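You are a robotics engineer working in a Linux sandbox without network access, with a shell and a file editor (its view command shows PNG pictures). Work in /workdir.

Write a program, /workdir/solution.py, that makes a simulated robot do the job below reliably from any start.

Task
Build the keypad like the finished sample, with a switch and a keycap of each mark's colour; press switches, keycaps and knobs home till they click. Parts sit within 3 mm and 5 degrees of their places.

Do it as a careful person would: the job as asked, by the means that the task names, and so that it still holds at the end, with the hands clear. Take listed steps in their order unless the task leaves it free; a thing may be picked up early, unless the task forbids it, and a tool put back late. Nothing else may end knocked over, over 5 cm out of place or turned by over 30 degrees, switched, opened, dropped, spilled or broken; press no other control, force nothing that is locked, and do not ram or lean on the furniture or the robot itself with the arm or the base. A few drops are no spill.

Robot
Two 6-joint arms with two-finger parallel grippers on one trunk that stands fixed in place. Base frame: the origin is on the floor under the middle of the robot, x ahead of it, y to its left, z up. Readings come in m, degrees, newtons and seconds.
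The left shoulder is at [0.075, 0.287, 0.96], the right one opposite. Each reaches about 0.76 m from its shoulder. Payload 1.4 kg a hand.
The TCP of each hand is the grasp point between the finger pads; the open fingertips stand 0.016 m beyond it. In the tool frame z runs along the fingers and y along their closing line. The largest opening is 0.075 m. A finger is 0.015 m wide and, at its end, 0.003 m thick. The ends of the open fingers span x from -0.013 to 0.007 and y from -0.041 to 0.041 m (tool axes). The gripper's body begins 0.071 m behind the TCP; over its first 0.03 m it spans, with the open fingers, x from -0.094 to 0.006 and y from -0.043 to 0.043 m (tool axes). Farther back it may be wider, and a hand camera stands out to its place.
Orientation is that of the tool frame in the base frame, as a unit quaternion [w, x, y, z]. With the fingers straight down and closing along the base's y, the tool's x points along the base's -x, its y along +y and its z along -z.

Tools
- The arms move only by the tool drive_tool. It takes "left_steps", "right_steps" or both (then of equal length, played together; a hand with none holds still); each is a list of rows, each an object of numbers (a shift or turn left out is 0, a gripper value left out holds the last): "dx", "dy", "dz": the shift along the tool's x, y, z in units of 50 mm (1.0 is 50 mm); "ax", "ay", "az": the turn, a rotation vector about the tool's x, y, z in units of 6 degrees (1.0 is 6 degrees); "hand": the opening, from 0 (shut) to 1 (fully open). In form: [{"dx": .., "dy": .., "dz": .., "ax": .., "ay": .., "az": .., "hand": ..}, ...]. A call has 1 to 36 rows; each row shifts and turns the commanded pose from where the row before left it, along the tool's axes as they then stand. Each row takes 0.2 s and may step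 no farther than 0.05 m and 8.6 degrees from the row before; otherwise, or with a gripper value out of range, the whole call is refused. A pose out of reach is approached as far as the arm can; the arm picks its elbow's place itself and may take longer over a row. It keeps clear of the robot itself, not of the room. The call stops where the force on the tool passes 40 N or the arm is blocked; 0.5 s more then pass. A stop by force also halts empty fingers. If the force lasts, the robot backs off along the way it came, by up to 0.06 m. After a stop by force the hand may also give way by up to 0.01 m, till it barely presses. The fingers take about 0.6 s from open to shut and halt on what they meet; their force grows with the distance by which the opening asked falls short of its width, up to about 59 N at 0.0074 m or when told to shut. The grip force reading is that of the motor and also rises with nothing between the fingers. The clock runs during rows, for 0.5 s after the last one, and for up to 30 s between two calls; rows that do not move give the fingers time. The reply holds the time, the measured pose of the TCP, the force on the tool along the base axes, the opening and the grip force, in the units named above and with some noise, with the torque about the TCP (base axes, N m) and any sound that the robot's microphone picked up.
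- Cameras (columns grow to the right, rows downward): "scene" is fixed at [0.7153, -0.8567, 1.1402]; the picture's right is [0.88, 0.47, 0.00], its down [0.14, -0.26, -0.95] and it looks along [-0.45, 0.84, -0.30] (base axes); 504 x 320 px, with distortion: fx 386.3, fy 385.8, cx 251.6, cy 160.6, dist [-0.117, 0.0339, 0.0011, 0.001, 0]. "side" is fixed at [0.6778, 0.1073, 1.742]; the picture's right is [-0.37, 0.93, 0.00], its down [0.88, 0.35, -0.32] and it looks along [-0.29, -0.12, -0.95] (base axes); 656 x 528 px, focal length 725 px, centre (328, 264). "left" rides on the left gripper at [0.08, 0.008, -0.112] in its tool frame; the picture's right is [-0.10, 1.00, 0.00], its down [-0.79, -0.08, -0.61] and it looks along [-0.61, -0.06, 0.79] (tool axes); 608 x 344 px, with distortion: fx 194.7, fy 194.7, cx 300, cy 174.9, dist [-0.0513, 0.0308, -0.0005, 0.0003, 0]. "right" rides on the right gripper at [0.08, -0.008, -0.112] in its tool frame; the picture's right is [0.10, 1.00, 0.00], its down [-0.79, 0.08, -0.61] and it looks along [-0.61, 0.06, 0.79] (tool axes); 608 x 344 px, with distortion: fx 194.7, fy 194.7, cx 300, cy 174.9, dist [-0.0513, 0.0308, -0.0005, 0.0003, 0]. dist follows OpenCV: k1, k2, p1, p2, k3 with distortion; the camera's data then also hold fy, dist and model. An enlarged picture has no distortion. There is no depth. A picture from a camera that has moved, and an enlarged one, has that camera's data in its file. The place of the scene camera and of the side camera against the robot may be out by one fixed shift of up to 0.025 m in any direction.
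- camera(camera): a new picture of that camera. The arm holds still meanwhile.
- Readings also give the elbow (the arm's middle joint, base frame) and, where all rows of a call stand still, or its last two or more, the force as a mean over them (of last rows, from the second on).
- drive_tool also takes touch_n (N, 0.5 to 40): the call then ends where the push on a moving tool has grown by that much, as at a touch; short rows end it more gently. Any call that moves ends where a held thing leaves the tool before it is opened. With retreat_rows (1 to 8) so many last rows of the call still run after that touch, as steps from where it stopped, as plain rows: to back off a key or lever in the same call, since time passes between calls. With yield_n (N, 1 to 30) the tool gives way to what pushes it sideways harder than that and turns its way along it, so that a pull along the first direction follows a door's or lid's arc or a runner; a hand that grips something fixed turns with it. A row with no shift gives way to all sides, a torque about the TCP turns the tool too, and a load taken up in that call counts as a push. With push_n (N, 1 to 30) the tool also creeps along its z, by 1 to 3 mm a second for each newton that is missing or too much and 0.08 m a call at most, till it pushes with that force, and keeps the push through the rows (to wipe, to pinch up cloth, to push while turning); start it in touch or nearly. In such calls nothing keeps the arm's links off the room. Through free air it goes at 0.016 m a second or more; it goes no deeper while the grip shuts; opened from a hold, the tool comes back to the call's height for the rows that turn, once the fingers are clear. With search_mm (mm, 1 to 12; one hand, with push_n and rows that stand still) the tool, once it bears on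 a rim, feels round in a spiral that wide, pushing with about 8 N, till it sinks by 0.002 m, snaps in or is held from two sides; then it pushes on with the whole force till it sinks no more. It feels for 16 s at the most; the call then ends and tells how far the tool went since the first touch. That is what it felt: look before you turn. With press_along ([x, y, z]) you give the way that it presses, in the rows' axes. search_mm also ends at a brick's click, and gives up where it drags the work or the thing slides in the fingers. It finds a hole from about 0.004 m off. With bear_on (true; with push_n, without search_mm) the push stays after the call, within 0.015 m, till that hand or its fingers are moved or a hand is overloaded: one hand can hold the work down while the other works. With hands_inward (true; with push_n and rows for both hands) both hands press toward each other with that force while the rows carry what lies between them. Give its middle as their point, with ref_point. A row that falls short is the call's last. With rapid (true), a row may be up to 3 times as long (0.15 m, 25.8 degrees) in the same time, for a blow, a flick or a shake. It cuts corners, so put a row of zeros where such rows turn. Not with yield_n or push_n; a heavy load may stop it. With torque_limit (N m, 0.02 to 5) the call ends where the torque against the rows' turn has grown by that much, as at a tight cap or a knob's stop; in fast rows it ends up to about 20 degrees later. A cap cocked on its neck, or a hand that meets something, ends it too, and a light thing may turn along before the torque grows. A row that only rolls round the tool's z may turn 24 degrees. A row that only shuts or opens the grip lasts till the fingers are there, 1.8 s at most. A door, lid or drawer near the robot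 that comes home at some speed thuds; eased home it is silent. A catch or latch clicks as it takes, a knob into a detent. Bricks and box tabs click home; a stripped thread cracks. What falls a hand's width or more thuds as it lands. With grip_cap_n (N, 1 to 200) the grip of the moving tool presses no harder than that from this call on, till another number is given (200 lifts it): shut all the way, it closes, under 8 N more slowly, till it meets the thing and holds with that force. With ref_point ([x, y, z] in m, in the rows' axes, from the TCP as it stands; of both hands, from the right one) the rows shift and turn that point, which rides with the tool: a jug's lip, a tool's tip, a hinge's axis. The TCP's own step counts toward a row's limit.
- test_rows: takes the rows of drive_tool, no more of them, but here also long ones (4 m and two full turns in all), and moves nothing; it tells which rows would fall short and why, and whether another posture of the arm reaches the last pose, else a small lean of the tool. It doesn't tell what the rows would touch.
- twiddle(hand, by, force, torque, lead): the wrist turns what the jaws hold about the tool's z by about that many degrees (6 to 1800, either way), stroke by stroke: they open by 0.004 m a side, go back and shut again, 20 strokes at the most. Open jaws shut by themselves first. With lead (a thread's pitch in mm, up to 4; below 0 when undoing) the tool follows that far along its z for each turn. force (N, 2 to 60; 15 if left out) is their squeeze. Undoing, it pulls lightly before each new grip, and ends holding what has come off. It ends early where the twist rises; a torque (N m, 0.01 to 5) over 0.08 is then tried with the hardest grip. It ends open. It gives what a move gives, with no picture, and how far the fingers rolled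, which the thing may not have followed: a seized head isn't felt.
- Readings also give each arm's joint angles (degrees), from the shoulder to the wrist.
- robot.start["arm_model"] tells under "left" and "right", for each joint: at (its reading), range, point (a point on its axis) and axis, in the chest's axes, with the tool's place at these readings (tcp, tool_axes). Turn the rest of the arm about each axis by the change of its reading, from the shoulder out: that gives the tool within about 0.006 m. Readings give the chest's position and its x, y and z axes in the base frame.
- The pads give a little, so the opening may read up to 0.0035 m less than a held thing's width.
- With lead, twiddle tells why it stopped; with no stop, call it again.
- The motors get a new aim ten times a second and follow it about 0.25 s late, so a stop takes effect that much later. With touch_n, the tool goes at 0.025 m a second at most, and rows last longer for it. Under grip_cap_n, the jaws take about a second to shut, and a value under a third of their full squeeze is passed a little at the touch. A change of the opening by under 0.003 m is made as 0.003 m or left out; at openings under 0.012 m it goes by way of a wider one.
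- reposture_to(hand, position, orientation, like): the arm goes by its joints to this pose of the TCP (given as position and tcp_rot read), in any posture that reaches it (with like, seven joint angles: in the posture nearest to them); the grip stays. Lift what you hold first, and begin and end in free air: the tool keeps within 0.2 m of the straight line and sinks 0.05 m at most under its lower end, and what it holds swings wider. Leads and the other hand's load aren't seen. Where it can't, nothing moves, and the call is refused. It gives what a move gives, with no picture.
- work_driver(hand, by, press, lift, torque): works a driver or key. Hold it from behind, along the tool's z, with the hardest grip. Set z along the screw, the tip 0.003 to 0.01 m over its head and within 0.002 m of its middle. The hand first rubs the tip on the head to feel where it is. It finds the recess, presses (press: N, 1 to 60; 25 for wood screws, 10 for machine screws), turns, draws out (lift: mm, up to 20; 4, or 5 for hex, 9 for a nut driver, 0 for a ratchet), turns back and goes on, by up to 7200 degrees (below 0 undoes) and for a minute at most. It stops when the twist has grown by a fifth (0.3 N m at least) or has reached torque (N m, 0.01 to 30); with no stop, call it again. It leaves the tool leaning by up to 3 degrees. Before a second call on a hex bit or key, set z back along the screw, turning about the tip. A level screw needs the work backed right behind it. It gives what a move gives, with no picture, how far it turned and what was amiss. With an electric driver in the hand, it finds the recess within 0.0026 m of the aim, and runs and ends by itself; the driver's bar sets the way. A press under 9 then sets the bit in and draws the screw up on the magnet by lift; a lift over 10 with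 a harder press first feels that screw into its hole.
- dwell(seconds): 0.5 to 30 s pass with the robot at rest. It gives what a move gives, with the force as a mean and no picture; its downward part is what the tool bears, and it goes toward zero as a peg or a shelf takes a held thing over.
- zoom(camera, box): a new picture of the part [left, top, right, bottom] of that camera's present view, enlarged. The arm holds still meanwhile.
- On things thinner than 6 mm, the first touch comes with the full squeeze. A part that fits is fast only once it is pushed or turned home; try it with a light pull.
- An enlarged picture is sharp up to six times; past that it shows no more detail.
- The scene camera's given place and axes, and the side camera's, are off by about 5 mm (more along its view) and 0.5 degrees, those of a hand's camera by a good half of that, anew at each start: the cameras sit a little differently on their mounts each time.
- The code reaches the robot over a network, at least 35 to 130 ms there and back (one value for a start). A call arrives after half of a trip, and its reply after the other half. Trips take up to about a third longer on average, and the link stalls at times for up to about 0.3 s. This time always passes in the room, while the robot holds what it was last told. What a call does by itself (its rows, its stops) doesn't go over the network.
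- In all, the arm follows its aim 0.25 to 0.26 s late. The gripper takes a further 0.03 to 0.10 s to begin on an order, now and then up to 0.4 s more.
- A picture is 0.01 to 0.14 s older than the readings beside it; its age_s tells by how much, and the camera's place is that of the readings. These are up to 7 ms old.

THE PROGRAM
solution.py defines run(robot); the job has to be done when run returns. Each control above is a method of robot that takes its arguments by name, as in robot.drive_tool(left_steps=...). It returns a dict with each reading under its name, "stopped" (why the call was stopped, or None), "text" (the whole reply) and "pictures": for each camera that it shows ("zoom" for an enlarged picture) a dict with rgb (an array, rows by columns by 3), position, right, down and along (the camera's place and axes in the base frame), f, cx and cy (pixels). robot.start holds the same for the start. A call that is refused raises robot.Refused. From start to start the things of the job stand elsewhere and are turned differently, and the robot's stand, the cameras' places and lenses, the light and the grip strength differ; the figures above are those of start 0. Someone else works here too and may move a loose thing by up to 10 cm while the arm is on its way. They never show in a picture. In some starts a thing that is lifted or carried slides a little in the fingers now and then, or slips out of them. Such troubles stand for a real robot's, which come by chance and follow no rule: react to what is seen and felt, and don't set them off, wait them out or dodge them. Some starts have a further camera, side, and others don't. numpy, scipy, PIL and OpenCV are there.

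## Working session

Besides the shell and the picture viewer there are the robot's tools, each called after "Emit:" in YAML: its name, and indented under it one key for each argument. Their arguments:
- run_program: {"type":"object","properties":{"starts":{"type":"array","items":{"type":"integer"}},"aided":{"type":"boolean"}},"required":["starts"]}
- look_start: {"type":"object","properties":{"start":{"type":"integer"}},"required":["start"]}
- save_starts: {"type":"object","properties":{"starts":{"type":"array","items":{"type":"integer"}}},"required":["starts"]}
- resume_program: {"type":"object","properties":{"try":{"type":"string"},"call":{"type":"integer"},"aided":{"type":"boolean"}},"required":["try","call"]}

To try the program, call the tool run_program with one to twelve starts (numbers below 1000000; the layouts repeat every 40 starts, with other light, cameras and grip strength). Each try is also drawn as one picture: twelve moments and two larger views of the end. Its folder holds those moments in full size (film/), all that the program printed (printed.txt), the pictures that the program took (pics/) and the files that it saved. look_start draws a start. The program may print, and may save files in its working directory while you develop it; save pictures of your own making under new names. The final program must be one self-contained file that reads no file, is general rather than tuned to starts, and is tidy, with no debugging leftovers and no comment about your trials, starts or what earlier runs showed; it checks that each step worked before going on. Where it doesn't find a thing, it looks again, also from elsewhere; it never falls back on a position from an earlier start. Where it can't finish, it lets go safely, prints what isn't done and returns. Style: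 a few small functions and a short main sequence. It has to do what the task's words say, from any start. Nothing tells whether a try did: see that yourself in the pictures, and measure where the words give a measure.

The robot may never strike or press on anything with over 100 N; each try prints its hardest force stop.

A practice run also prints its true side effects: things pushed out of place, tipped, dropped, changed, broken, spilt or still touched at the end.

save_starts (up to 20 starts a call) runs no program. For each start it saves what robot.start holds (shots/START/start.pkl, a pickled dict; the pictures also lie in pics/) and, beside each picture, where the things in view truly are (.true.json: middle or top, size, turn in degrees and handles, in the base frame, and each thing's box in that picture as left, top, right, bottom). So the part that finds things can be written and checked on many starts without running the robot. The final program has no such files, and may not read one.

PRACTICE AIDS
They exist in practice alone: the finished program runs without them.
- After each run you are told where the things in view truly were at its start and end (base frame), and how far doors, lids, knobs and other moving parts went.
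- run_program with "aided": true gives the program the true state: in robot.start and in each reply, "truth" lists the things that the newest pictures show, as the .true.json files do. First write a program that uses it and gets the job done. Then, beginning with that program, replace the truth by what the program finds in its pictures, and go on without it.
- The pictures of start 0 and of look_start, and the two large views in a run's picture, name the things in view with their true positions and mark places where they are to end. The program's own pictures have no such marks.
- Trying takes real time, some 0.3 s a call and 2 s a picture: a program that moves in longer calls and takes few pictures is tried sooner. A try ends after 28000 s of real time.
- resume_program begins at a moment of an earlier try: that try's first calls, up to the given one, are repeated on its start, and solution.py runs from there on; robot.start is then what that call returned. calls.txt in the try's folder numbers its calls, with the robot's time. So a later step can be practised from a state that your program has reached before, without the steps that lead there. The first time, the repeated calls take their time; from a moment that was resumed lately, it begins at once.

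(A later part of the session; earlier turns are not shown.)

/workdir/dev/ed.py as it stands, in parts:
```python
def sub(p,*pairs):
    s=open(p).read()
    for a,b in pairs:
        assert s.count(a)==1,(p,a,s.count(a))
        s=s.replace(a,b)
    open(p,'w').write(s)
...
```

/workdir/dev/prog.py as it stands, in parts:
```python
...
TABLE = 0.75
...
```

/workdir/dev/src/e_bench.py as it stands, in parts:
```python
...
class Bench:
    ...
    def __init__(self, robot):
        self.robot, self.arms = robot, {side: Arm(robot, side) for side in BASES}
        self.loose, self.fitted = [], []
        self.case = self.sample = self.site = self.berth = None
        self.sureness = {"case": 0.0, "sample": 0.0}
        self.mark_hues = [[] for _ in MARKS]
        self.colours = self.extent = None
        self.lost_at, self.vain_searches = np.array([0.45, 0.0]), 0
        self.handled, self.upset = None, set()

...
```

Emit:
run_program:
  starts: [4023,4024,4029,4030,4033,4034,4035,4036,4037,4038]

```text
start 4023: the program crashed; ended at 68 s after 41 calls; force stops 0; side effects: none; picture: runs/038_start4023/film.png
truly, at the start (base frame, m): keypad case middle [0.534, 0.088, 0.768], turned 90.0 degrees; keypad bezel middle [0.455, 0.07, 0.754], turned -90.0 degrees; green key switch middle [0.467, 0.245, 0.758], turned 162.0 degrees; green keycap middle [0.653, 0.147, 0.755], turned -14.0 degrees; red key switch middle [0.416, 0.296, 0.758], turned -120.0 degrees; red keycap middle [0.625, -0.085, 0.755], turned -39.0 degrees; blue key switch middle [0.412, 0.198, 0.758], turned -150.0 degrees; blue keycap middle [0.463, -0.064, 0.755], turned -176.0 degrees; yellow key switch middle [0.488, 0.33, 0.758], turned 60.0 degrees; yellow keycap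 middle [0.396, -0.034, 0.755], turned 85.0 degrees; purple key switch middle [0.4, 0.024, 0.758], turned 67.0 degrees; purple keycap middle [0.621, -0.195, 0.755], turned -15.0 degrees; orange key switch middle [0.445, 0.336, 0.758], turned -5.0 degrees; orange keycap middle [0.552, -0.153, 0.755], turned 11.0 degrees; brass knob middle [0.508, -0.085, 0.758], turned 134.0 degrees; brass knob middle [0.42, -0.096, 0.758], turned 153.0 degrees
truly, at the end (base frame, m): keypad case middle [0.534, 0.088, 0.768], turned 90.0 degrees; keypad bezel middle [0.455, 0.07, 0.754], turned -90.0 degrees; green key switch middle [0.467, 0.245, 0.758], turned 162.0 degrees; green keycap middle [0.653, 0.147, 0.755], turned -14.0 degrees; red key switch middle [0.416, 0.296, 0.758], turned -120.0 degrees; red keycap middle [0.625, -0.085, 0.755], turned -39.0 degrees; blue key switch middle [0.412, 0.198, 0.758], turned -150.0 degrees; blue keycap middle [0.463, -0.064, 0.755], turned -176.0 degrees; yellow key switch middle [0.488, 0.33, 0.758], turned 60.0 degrees; yellow keycap middle [0.396, -0.034, 0.755], turned 85.0 degrees; purple key switch middle [0.4, 0.024, 0.758], turned 67.0 degrees; purple keycap middle [0.621, -0.195, 0.755], turned -15.0 degrees; orange key switch middle [0.445, 0.336, 0.758], turned -5.0 degrees; orange keycap middle [0.552, -0.153, 0.755], turned 11.0 degrees; brass knob middle [0.508, -0.085, 0.758], turned 134.0 degrees; brass knob middle [0.42, -0.096, 0.758], turned 153.0 degrees
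Traceback (most recent call last):
  File "/workdir/dev/wrap.py", line 135, in run
    try: P.run(robot)
         ~~~~~^^^^^^^
  File "/workdir/dev/prog.py", line 1628, in run
    build(bench, kind, seat, colour)
    ~~~~~^^^^^^^^^^^^^^^^^^^^^^^^^^^
  File "/workdir/dev/wrap.py", line 127, in build
    snapshot(bench,k);return b0(bench,kind,seat,colour)
                             ~~^^^^^^^^^^^^^^^^^^^^^^^^
  File "/workdir/dev/prog.py", line 1584, in build
    prepare(bench)
    ~~~~~~~^^^^^^^
  File "/workdir/dev/prog.py", line 1570, in prepare
    draw_case_near(bench)
    ~~~~~~~~~~~~~~^^^^^^^
  File "/workdir/dev/prog.py", line 1404, in draw_case_near
    move(bench, lambda: clear_site(bench))
    ~~~~^^^^^^^^^^^^^^^^^^^^^^^^^^^^^^^^^^
  File "/workdir/dev/prog.py", line 1360, in move
    grasp = close_in(bench, plan)
  File "/workdir/dev/prog.py", line 1262, in close_in
    grasp = min(plan(), key=lambda way: way.cost + way.arm.parked * (0.3 + visit ** 2))
                ~~~~^^
  File "/workdir/dev/prog.py", line 1404, in <lambda>
    move(bench, lambda: clear_site(bench))
                        ~~~~~~~~~~^^^^^^^
  File "/workdir/dev/prog.py", line 1383, in clear_site
    nearest = min(parts, key=lambda part: norm((part.pose.p - bench.lost_at)[:2]))
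  File "/workdir/dev/prog.py", line 1383, in <lambda>
    nearest = min(parts, key=lambda part: norm((part.pose.p - bench.lost_at)[:2]))
                                                ~~~~~~~~~~~~^~~~~~~~~~~~~~~
ValueError: operands could not be broadcast together with shapes (3,) (2,)

start 4024: the program crashed; ended at 70 s after 41 calls; force stops 0; side effects: none; picture: runs/038_start4024/film.png
truly, at the start (base frame, m): keypad case middle [0.518, 0.057, 0.768], turned -89.0 degrees; keypad bezel middle [0.405, 0.07, 0.754], turned -90.0 degrees; green key switch middle [0.366, 0.325, 0.758], turned -137.0 degrees; green keycap middle [0.51, -0.165, 0.755], turned -104.0 degrees; red key switch middle [0.389, 0.265, 0.758], turned -91.0 degrees; red keycap middle [0.46, 0.026, 0.755], turned 115.0 degrees; blue key switch middle [0.461, 0.162, 0.758], turned -68.0 degrees; blue keycap middle [0.422, 0.196, 0.755], turned 135.0 degrees; yellow key switch middle [0.407, -0.086, 0.758], turned 35.0 degrees; yellow keycap middle [0.573, 0.124, 0.755], turned -138.0 degrees; purple key switch middle [0.432, 0.377, 0.758], turned -142.0 degrees; purple keycap middle [0.384, -0.179, 0.755], turned 57.0 degrees; orange key switch middle [0.447, 0.246, 0.758], turned 138.0 degrees; orange keycap middle [0.399, -0.041, 0.755], turned -100.0 degrees; brass knob middle [0.46, -0.06, 0.758], turned 24.0 degrees; brass knob middle [0.462, -0.152, 0.758], turned 65.0 degrees
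truly, at the end (base frame, m): keypad case middle [0.518, 0.057, 0.768], turned -89.0 degrees; keypad bezel middle [0.405, 0.07, 0.754], turned -90.0 degrees; green key switch middle [0.366, 0.325, 0.758], turned -137.0 degrees; green keycap middle [0.51, -0.165, 0.755], turned -104.0 degrees; red key switch middle [0.389, 0.265, 0.758], turned -91.0 degrees; red keycap middle [0.46, 0.026, 0.755], turned 115.0 degrees; blue key switch middle [0.461, 0.162, 0.758], turned -68.0 degrees; blue keycap middle [0.422, 0.196, 0.755], turned 135.0 degrees; yellow key switch middle [0.407, -0.086, 0.758], turned 35.0 degrees; yellow keycap middle [0.573, 0.124, 0.755], turned -138.0 degrees; purple key switch middle [0.432, 0.377, 0.758], turned -142.0 degrees; purple keycap middle [0.384, -0.179, 0.755], turned 57.0 degrees; orange key switch middle [0.447, 0.246, 0.758], turned 138.0 degrees; orange keycap middle [0.399, -0.041, 0.755], turned -100.0 degrees; brass knob middle [0.46, -0.06, 0.758], turned 24.0 degrees; brass knob middle [0.462, -0.152, 0.758], turned 65.0 degrees
Traceback (most recent call last):
  File "/workdir/dev/wrap.py", line 135, in run
    try: P.run(robot)
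         ~~~~~^^^^^^^
  File "/workdir/dev/prog.py", line 1628, in run
    build(bench, kind, seat, colour)
    ~~~~~^^^^^^^^^^^^^^^^^^^^^^^^^^^
  File "/workdir/dev/wrap.py", line 127, in build
    snapshot(bench,k);return b0(bench,kind,seat,colour)
                             ~~^^^^^^^^^^^^^^^^^^^^^^^^
  File "/workdir/dev/prog.py", line 1584, in build
    prepare(bench)
    ~~~~~~~^^^^^^^
  File "/workdir/dev/prog.py", line 1570, in prepare
    draw_case_near(bench)
    ~~~~~~~~~~~~~~^^^^^^^
  File "/workdir/dev/prog.py", line 1404, in draw_case_near
    move(bench, lambda: clear_site(bench))
    ~~~~^^^^^^^^^^^^^^^^^^^^^^^^^^^^^^^^^^
  File "/workdir/dev/prog.py", line 1360, in move
    grasp = close_in(bench, plan)
  File "/workdir/dev/prog.py", line 1262, in close_in
    grasp = min(plan(), key=lambda way: way.cost + way.arm.parked * (0.3 + visit ** 2))
                ~~~~^^
  File "/workdir/dev/prog.py", line 1404, in <lambda>
    move(bench, lambda: clear_site(bench))
                        ~~~~~~~~~~^^^^^^^
  File "/workdir/dev/prog.py", line 1383, in clear_site
    nearest = min(parts, key=lambda part: norm((part.pose.p - bench.lost_at)[:2]))
  File "/workdir/dev/prog.py", line 1383, in <lambda>
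    nearest = min(parts, key=lambda part: norm((part.pose.p - bench.lost_at)[:2]))
                                                ~~~~~~~~~~~~^~~~~~~~~~~~~~~
ValueError: operands could not be broadcast together with shapes (3,) (2,)

start 4029: the program ran to its end; ended at 1247 s after 659 calls; force stops 0; side effects: none; picture: runs/038_start4029/film.png
truly, at the start (base frame, m): keypad case middle [0.499, 0.076, 0.768], turned -92.0 degrees; keypad bezel middle [0.405, 0.07, 0.754], turned -90.0 degrees; green key switch middle [0.576, 0.139, 0.758], turned 126.0 degrees; green keycap middle [0.571, 0.073, 0.755], turned 145.0 degrees; red key switch middle [0.373, 0.315, 0.758], turned 32.0 degrees; red keycap middle [0.401, -0.125, 0.755], turned -115.0 degrees; blue key switch middle [0.417, 0.457, 0.758], turned 13.0 degrees; blue keycap middle [0.431, -0.069, 0.755], turned 41.0 degrees; yellow key switch middle [0.514, -0.08, 0.758], turned 172.0 degrees; yellow keycap middle [0.368, 0.237, 0.755], turned -163.0 degrees; purple key switch middle [0.349, 0.116, 0.758], turned 166.0 degrees; purple keycap middle [0.586, -0.064, 0.755], turned -80.0 degrees; orange key switch middle [0.42, 0.353, 0.758], turned 61.0 degrees; orange keycap middle [0.444, 0.137, 0.755], turned 68.0 degrees; brass knob middle [0.474, -0.081, 0.758], turned 142.0 degrees; brass knob middle [0.396, -0.19, 0.758], turned 172.0 degrees
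truly, at the end (base frame, m): keypad case middle [0.499, 0.075, 0.768], turned -91.0 degrees; keypad bezel middle [0.499, 0.075, 0.77], turned -91.0 degrees; green key switch middle [0.5, 0.123, 0.769], turned -1.0 degrees; green keycap middle [0.5, 0.123, 0.777], turned 89.0 degrees; red key switch middle [0.499, 0.104, 0.769], turned -1.0 degrees; red keycap middle [0.499, 0.104, 0.777], turned 179.0 degrees; blue key switch middle [0.499, 0.085, 0.769], turned -91.0 degrees; blue keycap middle [0.499, 0.085, 0.777], turned -2.0 degrees; yellow key switch middle [0.499, 0.066, 0.769], turned 88.0 degrees; yellow keycap middle [0.499, 0.066, 0.777], turned 179.0 degrees; purple key switch middle [0.498, 0.047, 0.769], turned 89.0 degrees; purple keycap middle [0.498, 0.047, 0.777], turned 179.0 degrees; orange key switch middle [0.498, 0.028, 0.769], turned -1.0 degrees; orange keycap middle [0.498, 0.028, 0.777], turned -1.0 degrees; brass knob middle [0.497, -0.001, 0.782], turned 128.0 degrees; brass knob middle [0.5, 0.151, 0.782], turned 21.0 degrees
{'calls': 452, 'relay': 10, 'setbacks': {'green switch: it is not where it was seen': 1, 'brass knob: it slipped out of the fingers': 2}, 'poke': 4, 'stops': 1} real 888

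start 4030: the program ran to its end; ended at 857 s after 493 calls; force stops 0; side effects: none; picture: runs/038_start4030/film.png
truly, at the start (base frame, m): keypad case middle [0.371, 0.091, 0.768], turned -90.0 degrees; keypad bezel middle [0.304, 0.111, 0.754], turned -92.0 degrees; green key switch middle [0.313, 0.36, 0.758], turned -35.0 degrees; green keycap middle [0.273, -0.123, 0.755], turned 92.0 degrees; red key switch middle [0.306, 0.319, 0.758], turned 83.0 degrees; red keycap middle [0.326, -0.168, 0.755], turned 77.0 degrees; blue key switch middle [0.271, -0.022, 0.758], turned -16.0 degrees; blue keycap middle [0.342, 0.293, 0.755], turned -27.0 degrees; yellow key switch middle [0.426, -0.019, 0.758], turned 81.0 degrees; yellow keycap middle [0.467, 0.096, 0.755], turned -12.0 degrees; purple key switch middle [0.437, 0.141, 0.758], turned -169.0 degrees; purple keycap middle [0.488, -0.147, 0.755], turned -143.0 degrees; orange key switch middle [0.432, 0.184, 0.758], turned 172.0 degrees; orange keycap middle [0.234, 0.033, 0.755], turned 121.0 degrees; brass knob middle [0.45, 0.047, 0.758], turned -6.0 degrees; brass knob middle [0.24, 0.133, 0.758], turned -163.0 degrees
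truly, at the end (base frame, m): keypad case middle [0.371, 0.091, 0.768], turned -90.0 degrees; keypad bezel middle [0.37, 0.091, 0.77], turned -90.0 degrees; green key switch middle [0.371, 0.139, 0.769], turned -90.0 degrees; green keycap middle [0.371, 0.139, 0.777], turned 0.0 degrees; red key switch middle [0.371, 0.119, 0.769], turned 0.0 degrees; red keycap middle [0.371, 0.119, 0.777], turned 0.0 degrees; blue key switch middle [0.371, 0.1, 0.769], turned -92.0 degrees; blue keycap middle [0.371, 0.1, 0.777], turned -90.0 degrees; yellow key switch middle [0.371, 0.081, 0.769], turned 1.0 degrees; yellow keycap middle [0.371, 0.081, 0.777], turned 0.0 degrees; purple key switch middle [0.371, 0.062, 0.769], turned -180.0 degrees; purple keycap middle [0.371, 0.062, 0.777], turned -90.0 degrees; orange key switch middle [0.371, 0.043, 0.769], turned 91.0 degrees; orange keycap middle [0.371, 0.043, 0.777], turned -180.0 degrees; brass knob middle [0.37, 0.167, 0.782], turned -139.0 degrees; brass knob middle [0.371, 0.015, 0.782], turned -163.0 degrees
{'calls': 325, 'poke': 6, 'relay': 1, 'setbacks': {}} real 680

start 4033: the program crashed; ended at 70 s after 41 calls; force stops 0; side effects: none; picture: runs/038_start4033/film.png
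truly, at the start (base frame, m): keypad case middle [0.542, 0.035, 0.768], turned -85.0 degrees; keypad bezel middle [0.455, 0.07, 0.754], turned -90.0 degrees; green key switch middle [0.567, 0.158, 0.758], turned -62.0 degrees; green keycap middle [0.382, 0.108, 0.755], turned -8.0 degrees; red key switch middle [0.485, 0.413, 0.758], turned 160.0 degrees; red keycap middle [0.649, -0.126, 0.755], turned -93.0 degrees; blue key switch middle [0.423, 0.258, 0.758], turned 123.0 degrees; blue keycap middle [0.618, -0.031, 0.755], turned -121.0 degrees; yellow key switch middle [0.489, 0.219, 0.758], turned -142.0 degrees; yellow keycap middle [0.456, -0.054, 0.755], turned 40.0 degrees; purple key switch middle [0.495, 0.366, 0.758], turned -151.0 degrees; purple keycap middle [0.635, 0.073, 0.755], turned 81.0 degrees; orange key switch middle [0.628, 0.131, 0.758], turned 98.0 degrees; orange keycap middle [0.404, -0.203, 0.755], turned -133.0 degrees; brass knob middle [0.406, 0.007, 0.758], turned -108.0 degrees; brass knob middle [0.461, -0.114, 0.758], turned -170.0 degrees
truly, at the end (base frame, m): keypad case middle [0.542, 0.035, 0.768], turned -85.0 degrees; keypad bezel middle [0.455, 0.07, 0.754], turned -90.0 degrees; green key switch middle [0.567, 0.158, 0.758], turned -62.0 degrees; green keycap middle [0.382, 0.108, 0.755], turned -8.0 degrees; red key switch middle [0.485, 0.413, 0.758], turned 160.0 degrees; red keycap middle [0.649, -0.126, 0.755], turned -93.0 degrees; blue key switch middle [0.423, 0.258, 0.758], turned 123.0 degrees; blue keycap middle [0.618, -0.031, 0.755], turned -121.0 degrees; yellow key switch middle [0.489, 0.219, 0.758], turned -142.0 degrees; yellow keycap middle [0.456, -0.054, 0.755], turned 40.0 degrees; purple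 key switch middle [0.495, 0.366, 0.758], turned -151.0 degrees; purple keycap middle [0.635, 0.073, 0.755], turned 81.0 degrees; orange key switch middle [0.628, 0.131, 0.758], turned 98.0 degrees; orange keycap middle [0.404, -0.203, 0.755], turned -133.0 degrees; brass knob middle [0.406, 0.007, 0.758], turned -108.0 degrees; brass knob middle [0.461, -0.114, 0.758], turned -170.0 degrees
Traceback (most recent call last):
  File "/workdir/dev/wrap.py", line 135, in run
    try: P.run(robot)
         ~~~~~^^^^^^^
  File "/workdir/dev/prog.py", line 1628, in run
    build(bench, kind, seat, colour)
    ~~~~~^^^^^^^^^^^^^^^^^^^^^^^^^^^
  File "/workdir/dev/wrap.py", line 127, in build
    snapshot(bench,k);return b0(bench,kind,seat,colour)
                             ~~^^^^^^^^^^^^^^^^^^^^^^^^
  File "/workdir/dev/prog.py", line 1584, in build
    prepare(bench)
    ~~~~~~~^^^^^^^
  File "/workdir/dev/prog.py", line 1570, in prepare
    draw_case_near(bench)
    ~~~~~~~~~~~~~~^^^^^^^
  File "/workdir/dev/prog.py", line 1404, in draw_case_near
    move(bench, lambda: clear_site(bench))
    ~~~~^^^^^^^^^^^^^^^^^^^^^^^^^^^^^^^^^^
  File "/workdir/dev/prog.py", line 1360, in move
    grasp = close_in(bench, plan)
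  File "/workdir/dev/prog.py", line 1262, in close_in
    grasp = min(plan(), key=lambda way: way.cost + way.arm.parked * (0.3 + visit ** 2))
                ~~~~^^
  File "/workdir/dev/prog.py", line 1404, in <lambda>
    move(bench, lambda: clear_site(bench))
                        ~~~~~~~~~~^^^^^^^
  File "/workdir/dev/prog.py", line 1383, in clear_site
    nearest = min(parts, key=lambda part: norm((part.pose.p - bench.lost_at)[:2]))
  File "/workdir/dev/prog.py", line 1383, in <lambda>
    nearest = min(parts, key=lambda part: norm((part.pose.p - bench.lost_at)[:2]))
                                                ~~~~~~~~~~~~^~~~~~~~~~~~~~~
ValueError: operands could not be broadcast together with shapes (3,) (2,)

start 4034: the program ran to its end; ended at 910 s after 507 calls; force stops 0; side effects: none; picture: runs/038_start4034/film.png
truly, at the start (base frame, m): keypad case middle [0.486, 0.072, 0.768], turned -89.0 degrees; keypad bezel middle [0.371, 0.101, 0.754], turned -101.0 degrees; green key switch middle [0.289, 0.139, 0.758], turned 2.0 degrees; green keycap middle [0.537, -0.049, 0.755], turned -101.0 degrees; red key switch middle [0.302, 0.28, 0.758], turned 164.0 degrees; red keycap middle [0.304, 0.087, 0.755], turned -69.0 degrees; blue key switch middle [0.383, -0.041, 0.758], turned -105.0 degrees; blue keycap middle [0.426, -0.027, 0.755], turned 49.0 degrees; yellow key switch middle [0.33, 0.398, 0.758], turned 124.0 degrees; yellow keycap middle [0.345, -0.078, 0.755], turned 13.0 degrees; purple key switch middle [0.374, 0.251, 0.758], turned -37.0 degrees; purple keycap middle [0.414, 0.031, 0.755], turned -50.0 degrees; orange key switch middle [0.378, 0.314, 0.758], turned -132.0 degrees; orange keycap middle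 [0.286, -0.048, 0.755], turned -69.0 degrees; brass knob middle [0.412, -0.082, 0.758], turned 27.0 degrees; brass knob middle [0.468, -0.116, 0.758], turned -70.0 degrees
truly, at the end (base frame, m): keypad case middle [0.486, 0.071, 0.768], turned -89.0 degrees; keypad bezel middle [0.486, 0.07, 0.77], turned -89.0 degrees; green key switch middle [0.485, 0.119, 0.769], turned -88.0 degrees; green keycap middle [0.485, 0.119, 0.777], turned -179.0 degrees; red key switch middle [0.486, 0.1, 0.769], turned 91.0 degrees; red keycap middle [0.486, 0.1, 0.777], turned -89.0 degrees; blue key switch middle [0.486, 0.08, 0.769], turned -179.0 degrees; blue keycap middle [0.486, 0.08, 0.777], turned 1.0 degrees; yellow key switch middle [0.486, 0.061, 0.769], turned 1.0 degrees; yellow keycap middle [0.486, 0.061, 0.777], turned -89.0 degrees; purple key switch middle [0.487, 0.042, 0.769], turned -89.0 degrees; purple keycap middle [0.487, 0.042, 0.777], turned -89.0 degrees; orange key switch middle [0.487, 0.023, 0.769], turned -179.0 degrees; orange keycap middle [0.487, 0.023, 0.777], turned -89.0 degrees; brass knob middle [0.485, 0.147, 0.782], turned -17.0 degrees; brass knob middle [0.487, -0.005, 0.782], turned -72.0 degrees
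{'calls': 333, 'poke': 6, 'relay': 1, 'setbacks': {}} real 731

start 4035: the program ran to its end; ended at 1157 s after 633 calls; force stops 0; side effects: none; picture: runs/038_start4035/film.png
truly, at the start (base frame, m): keypad case middle [0.509, -0.173, 0.768], turned -101.0 degrees; keypad bezel middle [0.355, -0.03, 0.754], turned -90.0 degrees; green key switch middle [0.427, 0.065, 0.758], turned 34.0 degrees; green keycap middle [0.432, -0.24, 0.755], turned 179.0 degrees; red key switch middle [0.296, -0.058, 0.758], turned -160.0 degrees; red keycap middle [0.303, -0.216, 0.755], turned 111.0 degrees; blue key switch middle [0.522, 0.025, 0.758], turned -147.0 degrees; blue keycap middle [0.405, -0.181, 0.755], turned 3.0 degrees; yellow key switch middle [0.301, 0.111, 0.758], turned -93.0 degrees; yellow keycap middle [0.346, 0.115, 0.755], turned -148.0 degrees; purple key switch middle [0.468, 0.01, 0.758], turned -43.0 degrees; purple keycap middle [0.342, -0.166, 0.755], turned 133.0 degrees; orange key switch middle [0.351, 0.268, 0.758], turned 80.0 degrees; orange keycap middle [0.519, 0.066, 0.755], turned 89.0 degrees; brass knob middle [0.421, -0.131, 0.758], turned 101.0 degrees; brass knob middle [0.511, -0.303, 0.758], turned -86.0 degrees
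truly, at the end (base frame, m): keypad case middle [0.517, -0.171, 0.768], turned -107.0 degrees; keypad bezel middle [0.516, -0.171, 0.77], turned -107.0 degrees; green key switch middle [0.53, -0.125, 0.769], turned -16.0 degrees; green keycap middle [0.53, -0.125, 0.777], turned -107.0 degrees; red key switch middle [0.525, -0.143, 0.769], turned -107.0 degrees; red keycap middle [0.525, -0.143, 0.777], turned 73.0 degrees; blue key switch middle [0.519, -0.162, 0.769], turned -107.0 degrees; blue keycap middle [0.519, -0.162, 0.777], turned -17.0 degrees; yellow key switch middle [0.514, -0.18, 0.769], turned -17.0 degrees; yellow keycap middle [0.514, -0.18, 0.777], turned 163.0 degrees; purple key switch middle [0.508, -0.198, 0.769], turned -16.0 degrees; purple keycap middle [0.508, -0.198, 0.777], turned 163.0 degrees; orange key switch middle [0.503, -0.216, 0.769], turned 74.0 degrees; orange keycap middle [0.503, -0.216, 0.777], turned 74.0 degrees; brass knob middle [0.539, -0.098, 0.782], turned -129.0 degrees; brass knob middle [0.495, -0.244, 0.782], turned 134.0 degrees
{'calls': 420, 'poke': 6, 'relay': 3, 'setbacks': {'purple keycap: it is not where it was seen': 1, 'brass knob: it does not go in': 1, 'brass knob: the case is not where it was seen': 1}} real 866

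start 4036: the program ran to its end; ended at 989 s after 532 calls; force stops 0; side effects: none; picture: runs/038_start4036/film.png
truly, at the start (base frame, m): keypad case middle [0.468, 0.051, 0.768], turned 84.0 degrees; keypad bezel middle [0.313, 0.051, 0.754], turned -90.0 degrees; green key switch middle [0.41, 0.017, 0.758], turned -5.0 degrees; green keycap middle [0.331, -0.177, 0.755], turned -120.0 degrees; red key switch middle [0.479, 0.229, 0.758], turned 10.0 degrees; red keycap middle [0.268, -0.173, 0.755], turned -83.0 degrees; blue key switch middle [0.24, 0.141, 0.758], turned -117.0 degrees; blue keycap middle [0.255, 0.069, 0.755], turned 18.0 degrees; yellow key switch middle [0.399, 0.083, 0.758], turned 125.0 degrees; yellow keycap middle [0.339, -0.088, 0.755], turned 21.0 degrees; purple key switch middle [0.386, 0.16, 0.758], turned 44.0 degrees; purple keycap middle [0.255, -0.217, 0.755], turned -92.0 degrees; orange key switch middle [0.327, 0.278, 0.758], turned 80.0 degrees; orange keycap middle [0.422, -0.133, 0.755], turned 180.0 degrees; brass knob middle [0.363, 0.007, 0.758], turned 0.0 degrees; brass knob middle [0.395, -0.079, 0.758], turned -66.0 degrees
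truly, at the end (base frame, m): keypad case middle [0.468, 0.052, 0.768], turned 84.0 degrees; keypad bezel middle [0.468, 0.052, 0.77], turned -96.0 degrees; green key switch middle [0.463, 0.004, 0.769], turned -6.0 degrees; green keycap middle [0.463, 0.004, 0.777], turned -6.0 degrees; red key switch middle [0.465, 0.023, 0.769], turned -94.0 degrees; red keycap middle [0.465, 0.023, 0.777], turned -96.0 degrees; blue key switch middle [0.467, 0.042, 0.769], turned 85.0 degrees; blue keycap middle [0.467, 0.042, 0.777], turned -6.0 degrees; yellow key switch middle [0.469, 0.061, 0.769], turned 84.0 degrees; yellow keycap middle [0.469, 0.061, 0.777], turned 84.0 degrees; purple key switch middle [0.471, 0.08, 0.769], turned -96.0 degrees; purple keycap middle [0.471, 0.08, 0.777], turned 84.0 degrees; orange key switch middle [0.473, 0.099, 0.769], turned -6.0 degrees; orange keycap middle [0.473, 0.099, 0.777], turned -6.0 degrees; brass knob middle [0.46, -0.024, 0.782], turned 128.0 degrees; brass knob middle [0.476, 0.127, 0.782], turned -28.0 degrees
{'calls': 351, 'poke': 6, 'relay': 2, 'setbacks': {}} real 713

start 4037: the program crashed; ended at 68 s after 41 calls; force stops 0; side effects: none; picture: runs/038_start4037/film.png
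truly, at the start (base frame, m): keypad case middle [0.52, -0.03, 0.768], turned -90.0 degrees; keypad bezel middle [0.405, -0.03, 0.754], turned -90.0 degrees; green key switch middle [0.47, -0.004, 0.758], turned 89.0 degrees; green keycap middle [0.458, 0.054, 0.755], turned 31.0 degrees; red key switch middle [0.418, 0.249, 0.758], turned -165.0 degrees; red keycap middle [0.352, -0.08, 0.755], turned -124.0 degrees; blue key switch middle [0.407, -0.174, 0.758], turned -93.0 degrees; blue keycap middle [0.46, -0.135, 0.755], turned -164.0 degrees; yellow key switch middle [0.572, -0.168, 0.758], turned -16.0 degrees; yellow keycap middle [0.39, 0.11, 0.755], turned 5.0 degrees; purple key switch middle [0.424, 0.186, 0.758], turned 19.0 degrees; purple keycap middle [0.578, -0.045, 0.755], turned -135.0 degrees; orange key switch middle [0.362, 0.151, 0.758], turned -176.0 degrees; orange keycap middle [0.499, -0.237, 0.755], turned -102.0 degrees; brass knob middle [0.51, -0.167, 0.758], turned -153.0 degrees; brass knob middle [0.564, -0.254, 0.758], turned -174.0 degrees
truly, at the end (base frame, m): keypad case middle [0.52, -0.03, 0.768], turned -90.0 degrees; keypad bezel middle [0.405, -0.03, 0.754], turned -90.0 degrees; green key switch middle [0.47, -0.004, 0.758], turned 89.0 degrees; green keycap middle [0.458, 0.054, 0.755], turned 31.0 degrees; red key switch middle [0.418, 0.249, 0.758], turned -165.0 degrees; red keycap middle [0.352, -0.08, 0.755], turned -124.0 degrees; blue key switch middle [0.407, -0.174, 0.758], turned -93.0 degrees; blue keycap middle [0.46, -0.135, 0.755], turned -164.0 degrees; yellow key switch middle [0.572, -0.168, 0.758], turned -16.0 degrees; yellow keycap middle [0.39, 0.11, 0.755], turned 5.0 degrees; purple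 key switch middle [0.424, 0.186, 0.758], turned 19.0 degrees; purple keycap middle [0.578, -0.045, 0.755], turned -135.0 degrees; orange key switch middle [0.362, 0.151, 0.758], turned -176.0 degrees; orange keycap middle [0.499, -0.237, 0.755], turned -102.0 degrees; brass knob middle [0.51, -0.167, 0.758], turned -153.0 degrees; brass knob middle [0.564, -0.254, 0.758], turned -174.0 degrees
Traceback (most recent call last):
  File "/workdir/dev/wrap.py", line 135, in run
    try: P.run(robot)
         ~~~~~^^^^^^^
  File "/workdir/dev/prog.py", line 1628, in run
    build(bench, kind, seat, colour)
    ~~~~~^^^^^^^^^^^^^^^^^^^^^^^^^^^
  File "/workdir/dev/wrap.py", line 127, in build
    snapshot(bench,k);return b0(bench,kind,seat,colour)
                             ~~^^^^^^^^^^^^^^^^^^^^^^^^
  File "/workdir/dev/prog.py", line 1584, in build
    prepare(bench)
    ~~~~~~~^^^^^^^
  File "/workdir/dev/prog.py", line 1570, in prepare
    draw_case_near(bench)
    ~~~~~~~~~~~~~~^^^^^^^
  File "/workdir/dev/prog.py", line 1404, in draw_case_near
    move(bench, lambda: clear_site(bench))
    ~~~~^^^^^^^^^^^^^^^^^^^^^^^^^^^^^^^^^^
  File "/workdir/dev/prog.py", line 1360, in move
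    grasp = close_in(bench, plan)
  File "/workdir/dev/prog.py", line 1262, in close_in
    grasp = min(plan(), key=lambda way: way.cost + way.arm.parked * (0.3 + visit ** 2))
                ~~~~^^
  File "/workdir/dev/prog.py", line 1404, in <lambda>
    move(bench, lambda: clear_site(bench))
                        ~~~~~~~~~~^^^^^^^
  File "/workdir/dev/prog.py", line 1383, in clear_site
    nearest = min(parts, key=lambda part: norm((part.pose.p - bench.lost_at)[:2]))
  File "/workdir/dev/prog.py", line 1383, in <lambda>
    nearest = min(parts, key=lambda part: norm((part.pose.p - bench.lost_at)[:2]))
                                                ~~~~~~~~~~~~^~~~~~~~~~~~~~~
ValueError: operands could not be broadcast together with shapes (3,) (2,)

start 4038: the program ran to its end; ended at 1024 s after 582 calls; force stops 0; side effects: none; picture: runs/038_start4038/film.png
truly, at the start (base frame, m): keypad case middle [0.465, -0.094, 0.768], turned -85.0 degrees; keypad bezel middle [0.331, -0.108, 0.754], turned -101.0 degrees; green key switch middle [0.524, 0.029, 0.758], turned -132.0 degrees; green keycap middle [0.405, -0.002, 0.755], turned -66.0 degrees; red key switch middle [0.402, 0.236, 0.758], turned 19.0 degrees; red keycap middle [0.406, -0.182, 0.755], turned -86.0 degrees; blue key switch middle [0.333, 0.016, 0.758], turned -164.0 degrees; blue keycap middle [0.323, 0.085, 0.755], turned 90.0 degrees; yellow key switch middle [0.355, 0.268, 0.758], turned 69.0 degrees; yellow keycap middle [0.476, -0.216, 0.755], turned 0.0 degrees; purple key switch middle [0.288, 0.101, 0.758], turned -70.0 degrees; purple keycap middle [0.534, -0.074, 0.755], turned -142.0 degrees; orange key switch middle [0.368, 0.083, 0.758], turned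 57.0 degrees; orange keycap middle [0.414, -0.275, 0.755], turned 47.0 degrees; brass knob middle [0.525, -0.237, 0.758], turned 178.0 degrees; brass knob middle [0.403, -0.361, 0.758], turned -98.0 degrees
truly, at the end (base frame, m): keypad case middle [0.465, -0.094, 0.768], turned -85.0 degrees; keypad bezel middle [0.465, -0.095, 0.77], turned -85.0 degrees; green key switch middle [0.461, -0.047, 0.769], turned -86.0 degrees; green keycap middle [0.461, -0.047, 0.777], turned 6.0 degrees; red key switch middle [0.462, -0.066, 0.769], turned 5.0 degrees; red keycap middle [0.462, -0.066, 0.777], turned -85.0 degrees; blue key switch middle [0.464, -0.085, 0.769], turned -85.0 degrees; blue keycap middle [0.464, -0.085, 0.777], turned 95.0 degrees; yellow key switch middle [0.466, -0.103, 0.769], turned 95.0 degrees; yellow keycap middle [0.466, -0.103, 0.777], turned 5.0 degrees; purple key switch middle [0.468, -0.122, 0.769], turned 5.0 degrees; purple keycap middle [0.468, -0.122, 0.777], turned -85.0 degrees; orange key switch middle [0.469, -0.141, 0.769], turned 5.0 degrees; orange keycap middle [0.469, -0.141, 0.777], turned -85.0 degrees; brass knob middle [0.458, -0.018, 0.782], turned 6.0 degrees; brass knob middle [0.472, -0.17, 0.782], turned -120.0 degrees
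{'calls': 385, 'setbacks': {'green switch: the case is not where it was seen': 1}, 'relay': 3, 'poke': 6} real 772
```

```bash
cd /workdir/dev; python3 - <<'EOF'
from ed import *
sub('src/e_bench.py',('np.array([0.45, 0.0]), 0','np.array([0.45, 0.0, TABLE]), 0'))
EOF
sh mk.sh; cd ..; sed -n '/step 13/,$p' runs/038_start4029/log.txt | cut -c1-200 | head -70; grep -B12 -A3 '!! green' runs/038_start4029/log.txt | cut -c1-200
```

```text
#### step 13 call 486
== brass knob t=879.0 real 664
  scan v163 2 []
  plan w20 brass knob right cost 3.0  tilt 0 from <[ 394.5 -184.6  749.4] [-0.2 -0.3 -0. ]> q0.74 to <[420.  50. 750.] [  0.   0. -60.]> STOP-OVER
   take v164 q0.66 tip [-6.2  0.3 20.5] lean 1.3
   take v165 q0.61 tip [-5.7 -0.5  5.7] lean 1.5
  gripped 18.7 lag [-1.2 -1.3 -2.1]
  scan v166 2 []
  plan w20 brass knob left cost 0.0  tilt 0 from <[421.6  37.6 753.3] [-0.7 -1.4 -0. ]> q0.75 to <[-76.   0.  22.] [0. 0. 0.]> 
   take v167 q0.68 tip [-5.4  2.  26.2] lean 0.8
   take v168 q0.69 tip [-5.1  0.8  5.8] lean 0.7
  gripped 18.7 lag [-1.4  1.5 -7.8]
   see v169 W case q0.70 lean 0.3 agree 5 held q0.94 d[-0.1 -0.  -0.2] rel <[ 6.3 -3.8 34.5] [-0.6 -0.5  0.3]> rim 11.4
   see v170  case q0.86 lean 0.4 agree 0 held q0.87 d[ 0.1 -0.2 -0.3] rel <[ 0.3 -1.  23.1] [-0.7  0.7  0.1]> rim 11.4
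   see v171  case q0.84 lean 0.6 agree 2 held q0.91 d[ 0.1 -0.2 -0.3] rel <[-1.   0.1 16.2] [-0.1  0.4 -0.1]> rim 11.4
   see v172  case q0.80 lean 0.7 agree 1 held q0.82 d[ 0.1 -0.2 -0.4] rel <[-1.1  1.6  9.2] [0.2 0.2 0.1]> rim 11.4
   press 3.5
   see v173  case q0.79 lean 0.7 agree 2 held q0.86 d[ 0.1 -0.1 -0.5] rel <[-1.1  1.6  9.2] [0.5 0.4 0.2]> rim 11.4
   see v174  case q0.78 lean 0.6 agree 1 held q0.85 d[ 0.  -0.2 -0.3] rel <[-1.6  2.1  9.4] [0.5 0.3 0.1]> rim 11.4
   press 3.5
   see v175  case q0.73 lean 0.9 agree 2 held q0.84 d[ 0.1 -0.2 -0.3] rel <[-1.6  2.1  9.4] [0.7 0.4 0.1]> rim 11.4
   see v176  case q0.79 lean 0.7 agree 2 held q0.86 d[ 0.1 -0.2 -0.3] rel <[-3.3  0.6  9.3] [0.3 0.1 0.3]> rim 11.4
   press 3.5
   see v177  case q0.79 lean 0.8 agree 1 held q0.85 d[ 0.1 -0.2 -0.3] rel <[-3.2  0.6  9.3] [0.6 0.4 0.3]> rim 11.4
   press 9
  heard snap
   press 16
   see v178  case q0.80 lean 0.7 agree 1
  inspect v179 <[ 0.6  0.1 -1.5] [ 0.7  2.5 -0. ]> q0.74
#### step 14 call 538
== brass knob t=989.2 real 726
  scan v180 1 []
  plan w20 brass knob right cost 3.2  tilt 20 from <[472.9 -71.8 753.9] [-0.6 -0.1 -0.1]> q0.76 to <[76.  0. 22.] [  0.   0. 105.]> 
   take v181 q0.70 tip [-4.8  1.2 20.4] lean 1.1
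   take v182 q0.70 tip [-3.3  0.6  6.2] lean 1.1
  gripped 18.7 lag [-0.9 -1.7 -1.7]
  STOP stopped in row 7 (right hand): the held thing left the tool; the commanded pose is now the measured one
!! brass knob: it slipped out of the fingers
== brass knob t=1009.6 real 736
  scan v183 1 [(('knob', 'brass'), 7, <[ 461.8 -127.   756. ] [ 0.5  0.9 -0.1]>, np.float64(0.73))]
  scan v184 1 [(('knob', 'brass'), 7, <[ 460.5 -131.4  746.3] [-1.6 -5.7 -0. ]>, 0.99)]
  plan w20 brass knob right cost 0.6 TOPPLED7 tilt 20 from <[ 460.5 -131.4  746.3] [  0.7  -6.1 -45. ]> q0.99 to <[420.    0.  758.6] [  0. -64.   0.]> STOP-OVER
   take v185 q0.52 tip [-5.9 -0.9 21.7] lean 1.3
   take v186 q0.48 tip [-5.7  0.4  6.6] lean 1.4
  gripped 18.7 lag [-0.7 -0.7 -2.2]
  scan v187 1 [(('knob', 'brass'), 6, <[412.   -5.3 749.6] [-0.2 -1.1  0.6]>, 0.84)]
  scan v188 1 [(('knob', 'brass'), 6, <[411.7   6.7 744.2] [   0.3   -0.8 -178.9]>, 0.75)]
  scan v189 1 [(('knob', 'brass'), 6, <[408.5  -0.4 758.3] [  -6.1    0.1 -179. ]>, 0.82)]
  plan w20 brass knob right cost 1.5 TOPPLED6 tilt 32 from <[408.5  -0.4 758.3] [  -6.1    0.1 -179. ]> q0.82 to <[410.  10. 757.] [ 65.8 -38.  105.3]> STOP-OVER
   take v190 q0.60 tip [ 4.4 -3.4 21.7] lean 4.2
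   take v191 q0.50 tip [2.5 0.6 3.1] lean 3.9
  gripped 18.2 lag [-0.3 -1.4 -3.1]
  scan v192 1 [(('knob', 'brass'), 7, <[413.    4.9 751.5] [1.7 4.3 0. ]>, 0.99)]
  plan w20 brass knob right cost 0.7 TOPPLED7 tilt 20 from <[413.    4.9 751.5] [  5.9   0.1 134.9]> q0.99 to <[410.   90.  758.6] [  0. -64.   0.]> STOP-OVER
   take v193 q0.50 tip [-2.8  2.9 21. ] lean 0.9
   take v194 q0.45 tip [-4.7 -0.3  7.2] lean 0.8
  gripped 18.7 lag [ 1.8 -1.  -3.6]
  scan v195 1 [(('knob', 'brass'), 6, <[395.8  89.6 748.9] [-0.1 -0.1  0.2]>, 0.87)]
  scan v196 1 [(('knob', 'brass'), 6, <[394.4 111.2 736.8] [-1.4  1.6 88.6]>, 0.44)]
  scan v197 1 [(('knob', 'brass'), 6, <[399.9  75.8 750.1] [ 0.2 -2.3 -0. ]>, 0.81)]
  plan w20 brass knob left cost 4.4 TOPPLED6 tilt 8 from <[399.9  75.8 750.1] [ 0.2 -2.3 -0. ]> q0.81 to <[420.   90.  756.1] [  0. -52.   0.]> STOP-OVER
   take v198 q0.72 tip [-3.7 -0.9 18.1] lean 0.6
   take v199 q0.62 tip [-4.8  1.4  4.2] lean 0.4
  gripped 18.5 lag [-0.4  1.  -5.4]
  scan v200 1 [(('knob', 'brass'), False, <[406.6  88.1 752. ] [-0.2  0.2 -0. ]>, 0.71)]
  plan w20 brass knob left cost 3.7  tilt 20 from <[406.6  88.1 752. ] [-0.2  0.2 -0. ]> q0.71 to <[76.  0. 22.] [ 0.  0. 60.]> 
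   take v201 q0.76 tip [-5.9  2.6 23.1] lean 0.6
   take v202 q0.76 tip [-4.3  0.2  5. ] lean 0.3
  gripped 18.5 lag [ 0.1  0.8 -4.9]
!! brass knob: it slipped out of the fingers
   brass knob <[ 402.3 -184.3  753.6] [-0.1  0.3 -0. ]> 0.75
   red keycap <[ 408.4 -120.1  749.4] [-0.2 -0.9 65. ]> 0.60
   green keycap <[579.9  84.5 754.9] [ 0.3 -1.  55.9]> 0.58
   blue keycap <[437.6 -64.8 753.4] [ 0.3 -0.9 43.2]> 0.57
   brass knob <[481.8 -74.1 750.2] [-0.6  0.3 -0.1]> 0.55
left skew [[0.6, 1.6, 0.0], [0.2, 1.1, 0.0], [0.4, -0.1, 0.0], [-0.4, 1.0, 0.0]] mount <[  81.    10.5 -110. ] [-28.4 -31.5  91.8]>
right skew [[0.9, 3.0, 0.0]] mount <[  78.8   -7.  -111.8] [-30.4 -27.7  81.1]>
#### step 0 call 38
site None case <[495.9  74.5 752.3] [  0.1   1.  -91.3]> t=58.9
== green switch t=58.9 real 134
  scan v007 14 []
  plan w16 green switch left cost 4.1  tilt 24 from <[574.1 139.  753.1] [  0.4   0.1 -53.1]> q0.76 to <[420. 200. 750.] [  0.   0. -90.]> STOP-OVER
!! green switch: it is not where it was seen
== green switch t=79.3 real 145
  scan v008 14 [(('switch', 'green'), False, <[613.7 212.6 752.6] [ 0.3  0.3 37.3]>, np.float64(0.58))]
  scan v009 14 [(('switch', 'green'), False, <[616.9 216.2 751.3] [ 0.4 -0.2 38. ]>, np.float64(0.84))]
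```

```bash
cd /workdir; sed -n '/step 13/,$p' runs/038_start4035/log.txt | cut -c1-200 | head -80; grep -B5 -A3 '!! purple' runs/038_start4035/log.txt | cut -c1-200;  grep -B7 -A7 '!!' runs/038_start4038/log.txt | cut -c1-200; grep -h " W case" runs/038*/log.txt | grep -o "agree [-0-9]*" | sort | uniq -c
```

```text
#### step 13 call 520
== brass knob t=916.5 real 697
  scan v185 2 []
  plan w20 brass knob right cost 0.2  tilt 0 from <[ 415.6 -120.2  748.9] [-1.2  0.8 75. ]> q0.82 to <[-76.   0.  22.] [ 0.  0. 30.]> 
   take v186 q0.58 tip [-3.9  1.6 22.9] lean 1.4
   take v187 q0.59 tip [-3.8 -0.2  5.3] lean 1.3
  gripped 18.6 lag [ 0.4 -2.5 -1. ]
   see v188 W case q0.61 lean 9.6 agree 0 held q0.77 d[ 0.1 -0.  -0. ] rel <[-0.2 -1.6 30.5] [-8.3  3.8  0.3]> rim 11.4
   see v189  case q0.50 lean 16.5 agree 1 held q0.91 d[ 0.4  0.  -0.1] rel <[ 0.9  2.8 25.6] [-6.9  2.7 -0.2]> rim 11.4
   see v190  case q0.52 lean 24.4 agree 0 held q0.88 d[ 0.3  0.  -0.1] rel <[ 0.1  1.8 22.6] [-7.3  3.2 -0.2]> rim 11.4
   see v191  case q0.41 lean 30.7 agree 1 held q0.90 d[ 0.3  0.  -0. ] rel <[-0.2  6.3 14.4] [-6.3  2.7  0. ]> rim 11.4
   see v192  case q0.46 lean 36.8 agree 1 held q0.87 d[0.3 0.  0. ] rel <[ 2.2  5.  15.4] [-5.1  4.7  0.2]> rim 11.4
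   see v193  case q0.37 lean 43.7 agree 1 held q0.80 d[ 0.3 -0.   0. ] rel <[ 2.   4.7 14.1] [-6.7  3.8  1. ]> rim 11.4
   see v194  case q0.42 lean 47.9 agree 1 held q0.78 d[0.2 0.1 0.3] rel <[ 7.9 12.8  9.6] [-1.4  4.6  2.1]> rim 11.4
   press 3.5
   see v195  case q0.38 lean 48.7 agree 0 held q0.80 d[0.3 0.1 0.2] rel <[ 8.2 12.6  9.6] [-1.   5.8  2.3]> rim 11.4
   see v196 W case q0.42 lean 58.5 agree 0 held q0.67 d[0.4 0.2 0.2] rel <[ 26.2 -11.9  -7.8] [-8.   1.3 -0.1]> rim 11.4
   see v197  case q0.38 lean 58.5 agree 0 held q0.67/0.40/0.38/0.42/0.27/0.36 d[0.4 0.2 0.2] rel <[ 26.2 -11.9  -7.8] [-8.   1.3 -0.1]> rim 11.4
!! brass knob: it does not go in
== brass knob t=1006.2 real 755
  scan v198 2 [(('knob', 'brass'), False, <[ 508.2 -301.8  752. ] [ 0.  -0.4 -0.2]>, np.float64(0.37)), (('knob', 'brass'), False, <[ 415.3 -119.6  748.7] [-1.3 -0.3 -0. ]>, np.float64(0.83))]
  plan w20 brass knob right cost 0.0  tilt 0 from <[ 415.3 -119.6  748.7] [-1.3  0.6 75. ]> q0.83 to <[-76.   0.  22.] [ 0.  0. 60.]> 
   take v199 q0.59 tip [-6.7 -0.2 21.3] lean 0.3
   take v200 q0.52 tip [-5.3 -1.1  5.8] lean 1.0
  gripped 18.6 lag [ 1.3 -2.2 -0.4]
!! brass knob: the case is not where it was seen
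  scan v201 2 []
== brass knob t=1045.2 real 786
  scan v202 2 [(('knob', 'brass'), False, <[ 415.  -119.3  751.1] [-0.1 -1.  -0. ]>, np.float64(0.74)), (('knob', 'brass'), 6, <[ 496.9 -287.9  752.2] [  -3.2   -2.1 -130.2]>, np.float64(0.56))]
  plan w20 brass knob right cost 1.5  tilt 0 from <[ 415.  -119.3  751.1] [-0.1 -1.  -0. ]> q0.74 to <[-76.   0.  22.] [  -0.   -0. -120.]> 
   take v203 q0.64 tip [-7.6  1.2 22.4] lean 1.3
   take v204 q0.60 tip [-5.  -0.9  6.5] lean 1.3
  gripped 18.6 lag [ 1.7 -2.1 -0.3]
   see v205 W case q0.87 lean 0.0 agree 6 held q0.77 d[ 0.3 -0.1 -0.1] rel <[ 0.1  5.5 27.9] [ 0.  -0.1 -1.3]> rim 11.4
   see v206  case q0.77 lean 1.5 agree 2 held q0.80 d[ 0.4  0.  -0.4] rel <[ 1.4  1.8 24.6] [-0.7 -0.8 -0.6]> rim 11.4
   see v207  case q0.80 lean 1.7 agree 2 held q0.82 d[ 0.4  0.1 -0.4] rel <[ 1.6 -0.1 15.8] [-0.  -0.4  0.1]> rim 11.4
   press 9
  heard snap
   press 16
   see v208  case q0.77 lean 1.3 agree 2
  inspect v209 <[-0.4 -0.6 -1.6] [ 1.7 -0.2 -0. ]> q0.87
#### step 14 call 605
== brass knob t=1093.4 real 821
  scan v210 1 [(('knob', 'brass'), False, <[ 510.4 -303.6  756.4] [-0.3  0.9 -0. ]>, 0.82)]
  plan w20 brass knob right cost 0.1  tilt 0 from <[ 510.4 -303.6  756.4] [ 0.1  1.  45. ]> q0.82 to <[76.  0. 22.] [ 0.  0. 15.]> 
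   take v211 q0.63 tip [-4.6  1.8 28.6] lean 3.4
   take v212 q0.62 tip [-9.3 -0.7  6.5] lean 1.1
   take v213 q0.61 tip [-5.   0.6  6.5] lean 1.1
  gripped 18.4 lag [ 4.7 -1.4 -0.8]
   see v214 W case q0.79 lean 3.0 agree 3 held q0.70 d[ 0.4 -0.   0.1] rel <[-7.7 -9.8 32.6] [-3.9 -1.8  0. ]> rim 11.4
   see v215  case q0.73 lean 3.7 agree 1 held q0.70 d[ 0.5  0.  -0. ] rel <[-0.1 -0.4 21.9] [-1.6  0.9  0.4]> rim 11.4
   see v216  case q0.70 lean 5.0 agree 1 held q0.71 d[0.4 0.  0. ] rel <[-1.2  0.3 17.1] [-1.2  0.6 -0.3]> rim 11.4
   press 9
   press 16
   press 22
  heard snap
   press 28
   see v217  case q0.57 lean 4.0 agree 1
  inspect v218 <[-1.3  0.5  1.9] [-1.3  1.1  0. ]> q0.68
END {'calls': 420, 'poke': 6, 'relay': 3, 'setbacks': {'purple keycap: it is not where it was seen': 1, 'brass knob: it does not go in': 1, 'brass knob: the case is not where it was seen': 1}}
  inspect v151 <[ 0.3 -0.   0.9] [-0.8  0.7  0. ]> q0.87
#### step 10 call 418
== purple keycap t=731.5 real 585
  scan v152 4 []
  plan w18 purple keycap right cost 0.0  tilt 0 from <[ 336.7 -157.4  753.3] [ 0.3 -0.6 41.9]> q0.66 to <[28.6  0.  20.4] [  0.   0. 180.]> 
!! purple keycap: it is not where it was seen
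== purple keycap t=741.7 real 589
  scan v153 5 [(('keycap', 'purple'), False, <[ 294.1 -232.5  753. ] [ 0.3 -1.  38.9]>, np.float64(0.7))]
  scan v154 5 [(('keycap', 'purple'), False, <[ 296.2 -237.8  752.3] [ 0.6 -1.  38.3]>, np.float64(0.64))]
  plan w16 green switch left cost 3.2  tilt 20 from <[520.6  17.2 758.6] [ -0.5   0.4 -40.2]> q0.77 to <[-47.6   0.    9.4] [0. 0. 0.]> 
   take v008 q0.88 tip [-3.5  0.9 24.7] lean 1.5
   take v009 q0.81 tip [-2.6  0.5  3.9] lean 1.5
   take v010 q0.79 tip [-4.9  0.3  3.1] lean 1.5
   take v011 q0.84 tip [-3.6 -0.1  4.2] lean 1.4
  gripped 14.3 lag [-1.7 -0.  -3.3]
   see v012 W case q0.41 lean 6.5 agree 0 held q0.72 d[-0.2  0.1 -0.1] rel <[-9.9 -1.1 12.2] [3.8 6.4 2.7]> rim 5.0
!! green switch: the case is not where it was seen
  scan v013 16 []
  scan v014 16 []
== green switch t=119.2 real 190
  scan v015 16 [(('switch', 'green'), False, <[520.6  14.3 757.8] [ 0.3  0.5 49.7]>, np.float64(0.78))]
  plan w16 green switch left cost 3.6  tilt 20 from <[520.6  14.3 757.8] [ -0.2   0.6 -40.3]> q0.78 to <[390. -80. 750.] [  0.   0. -90.]> STOP-OVER
   take v016 q0.89 tip [-5.9  0.2 21. ] lean 1.1
   take v017 q0.77 tip [-4.6  1.2  5.9] lean 1.1
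      4 agree 0
      2 agree 1
      4 agree 2
      8 agree 3
     41 agree 4
     40 agree 5
     28 agree 6
```

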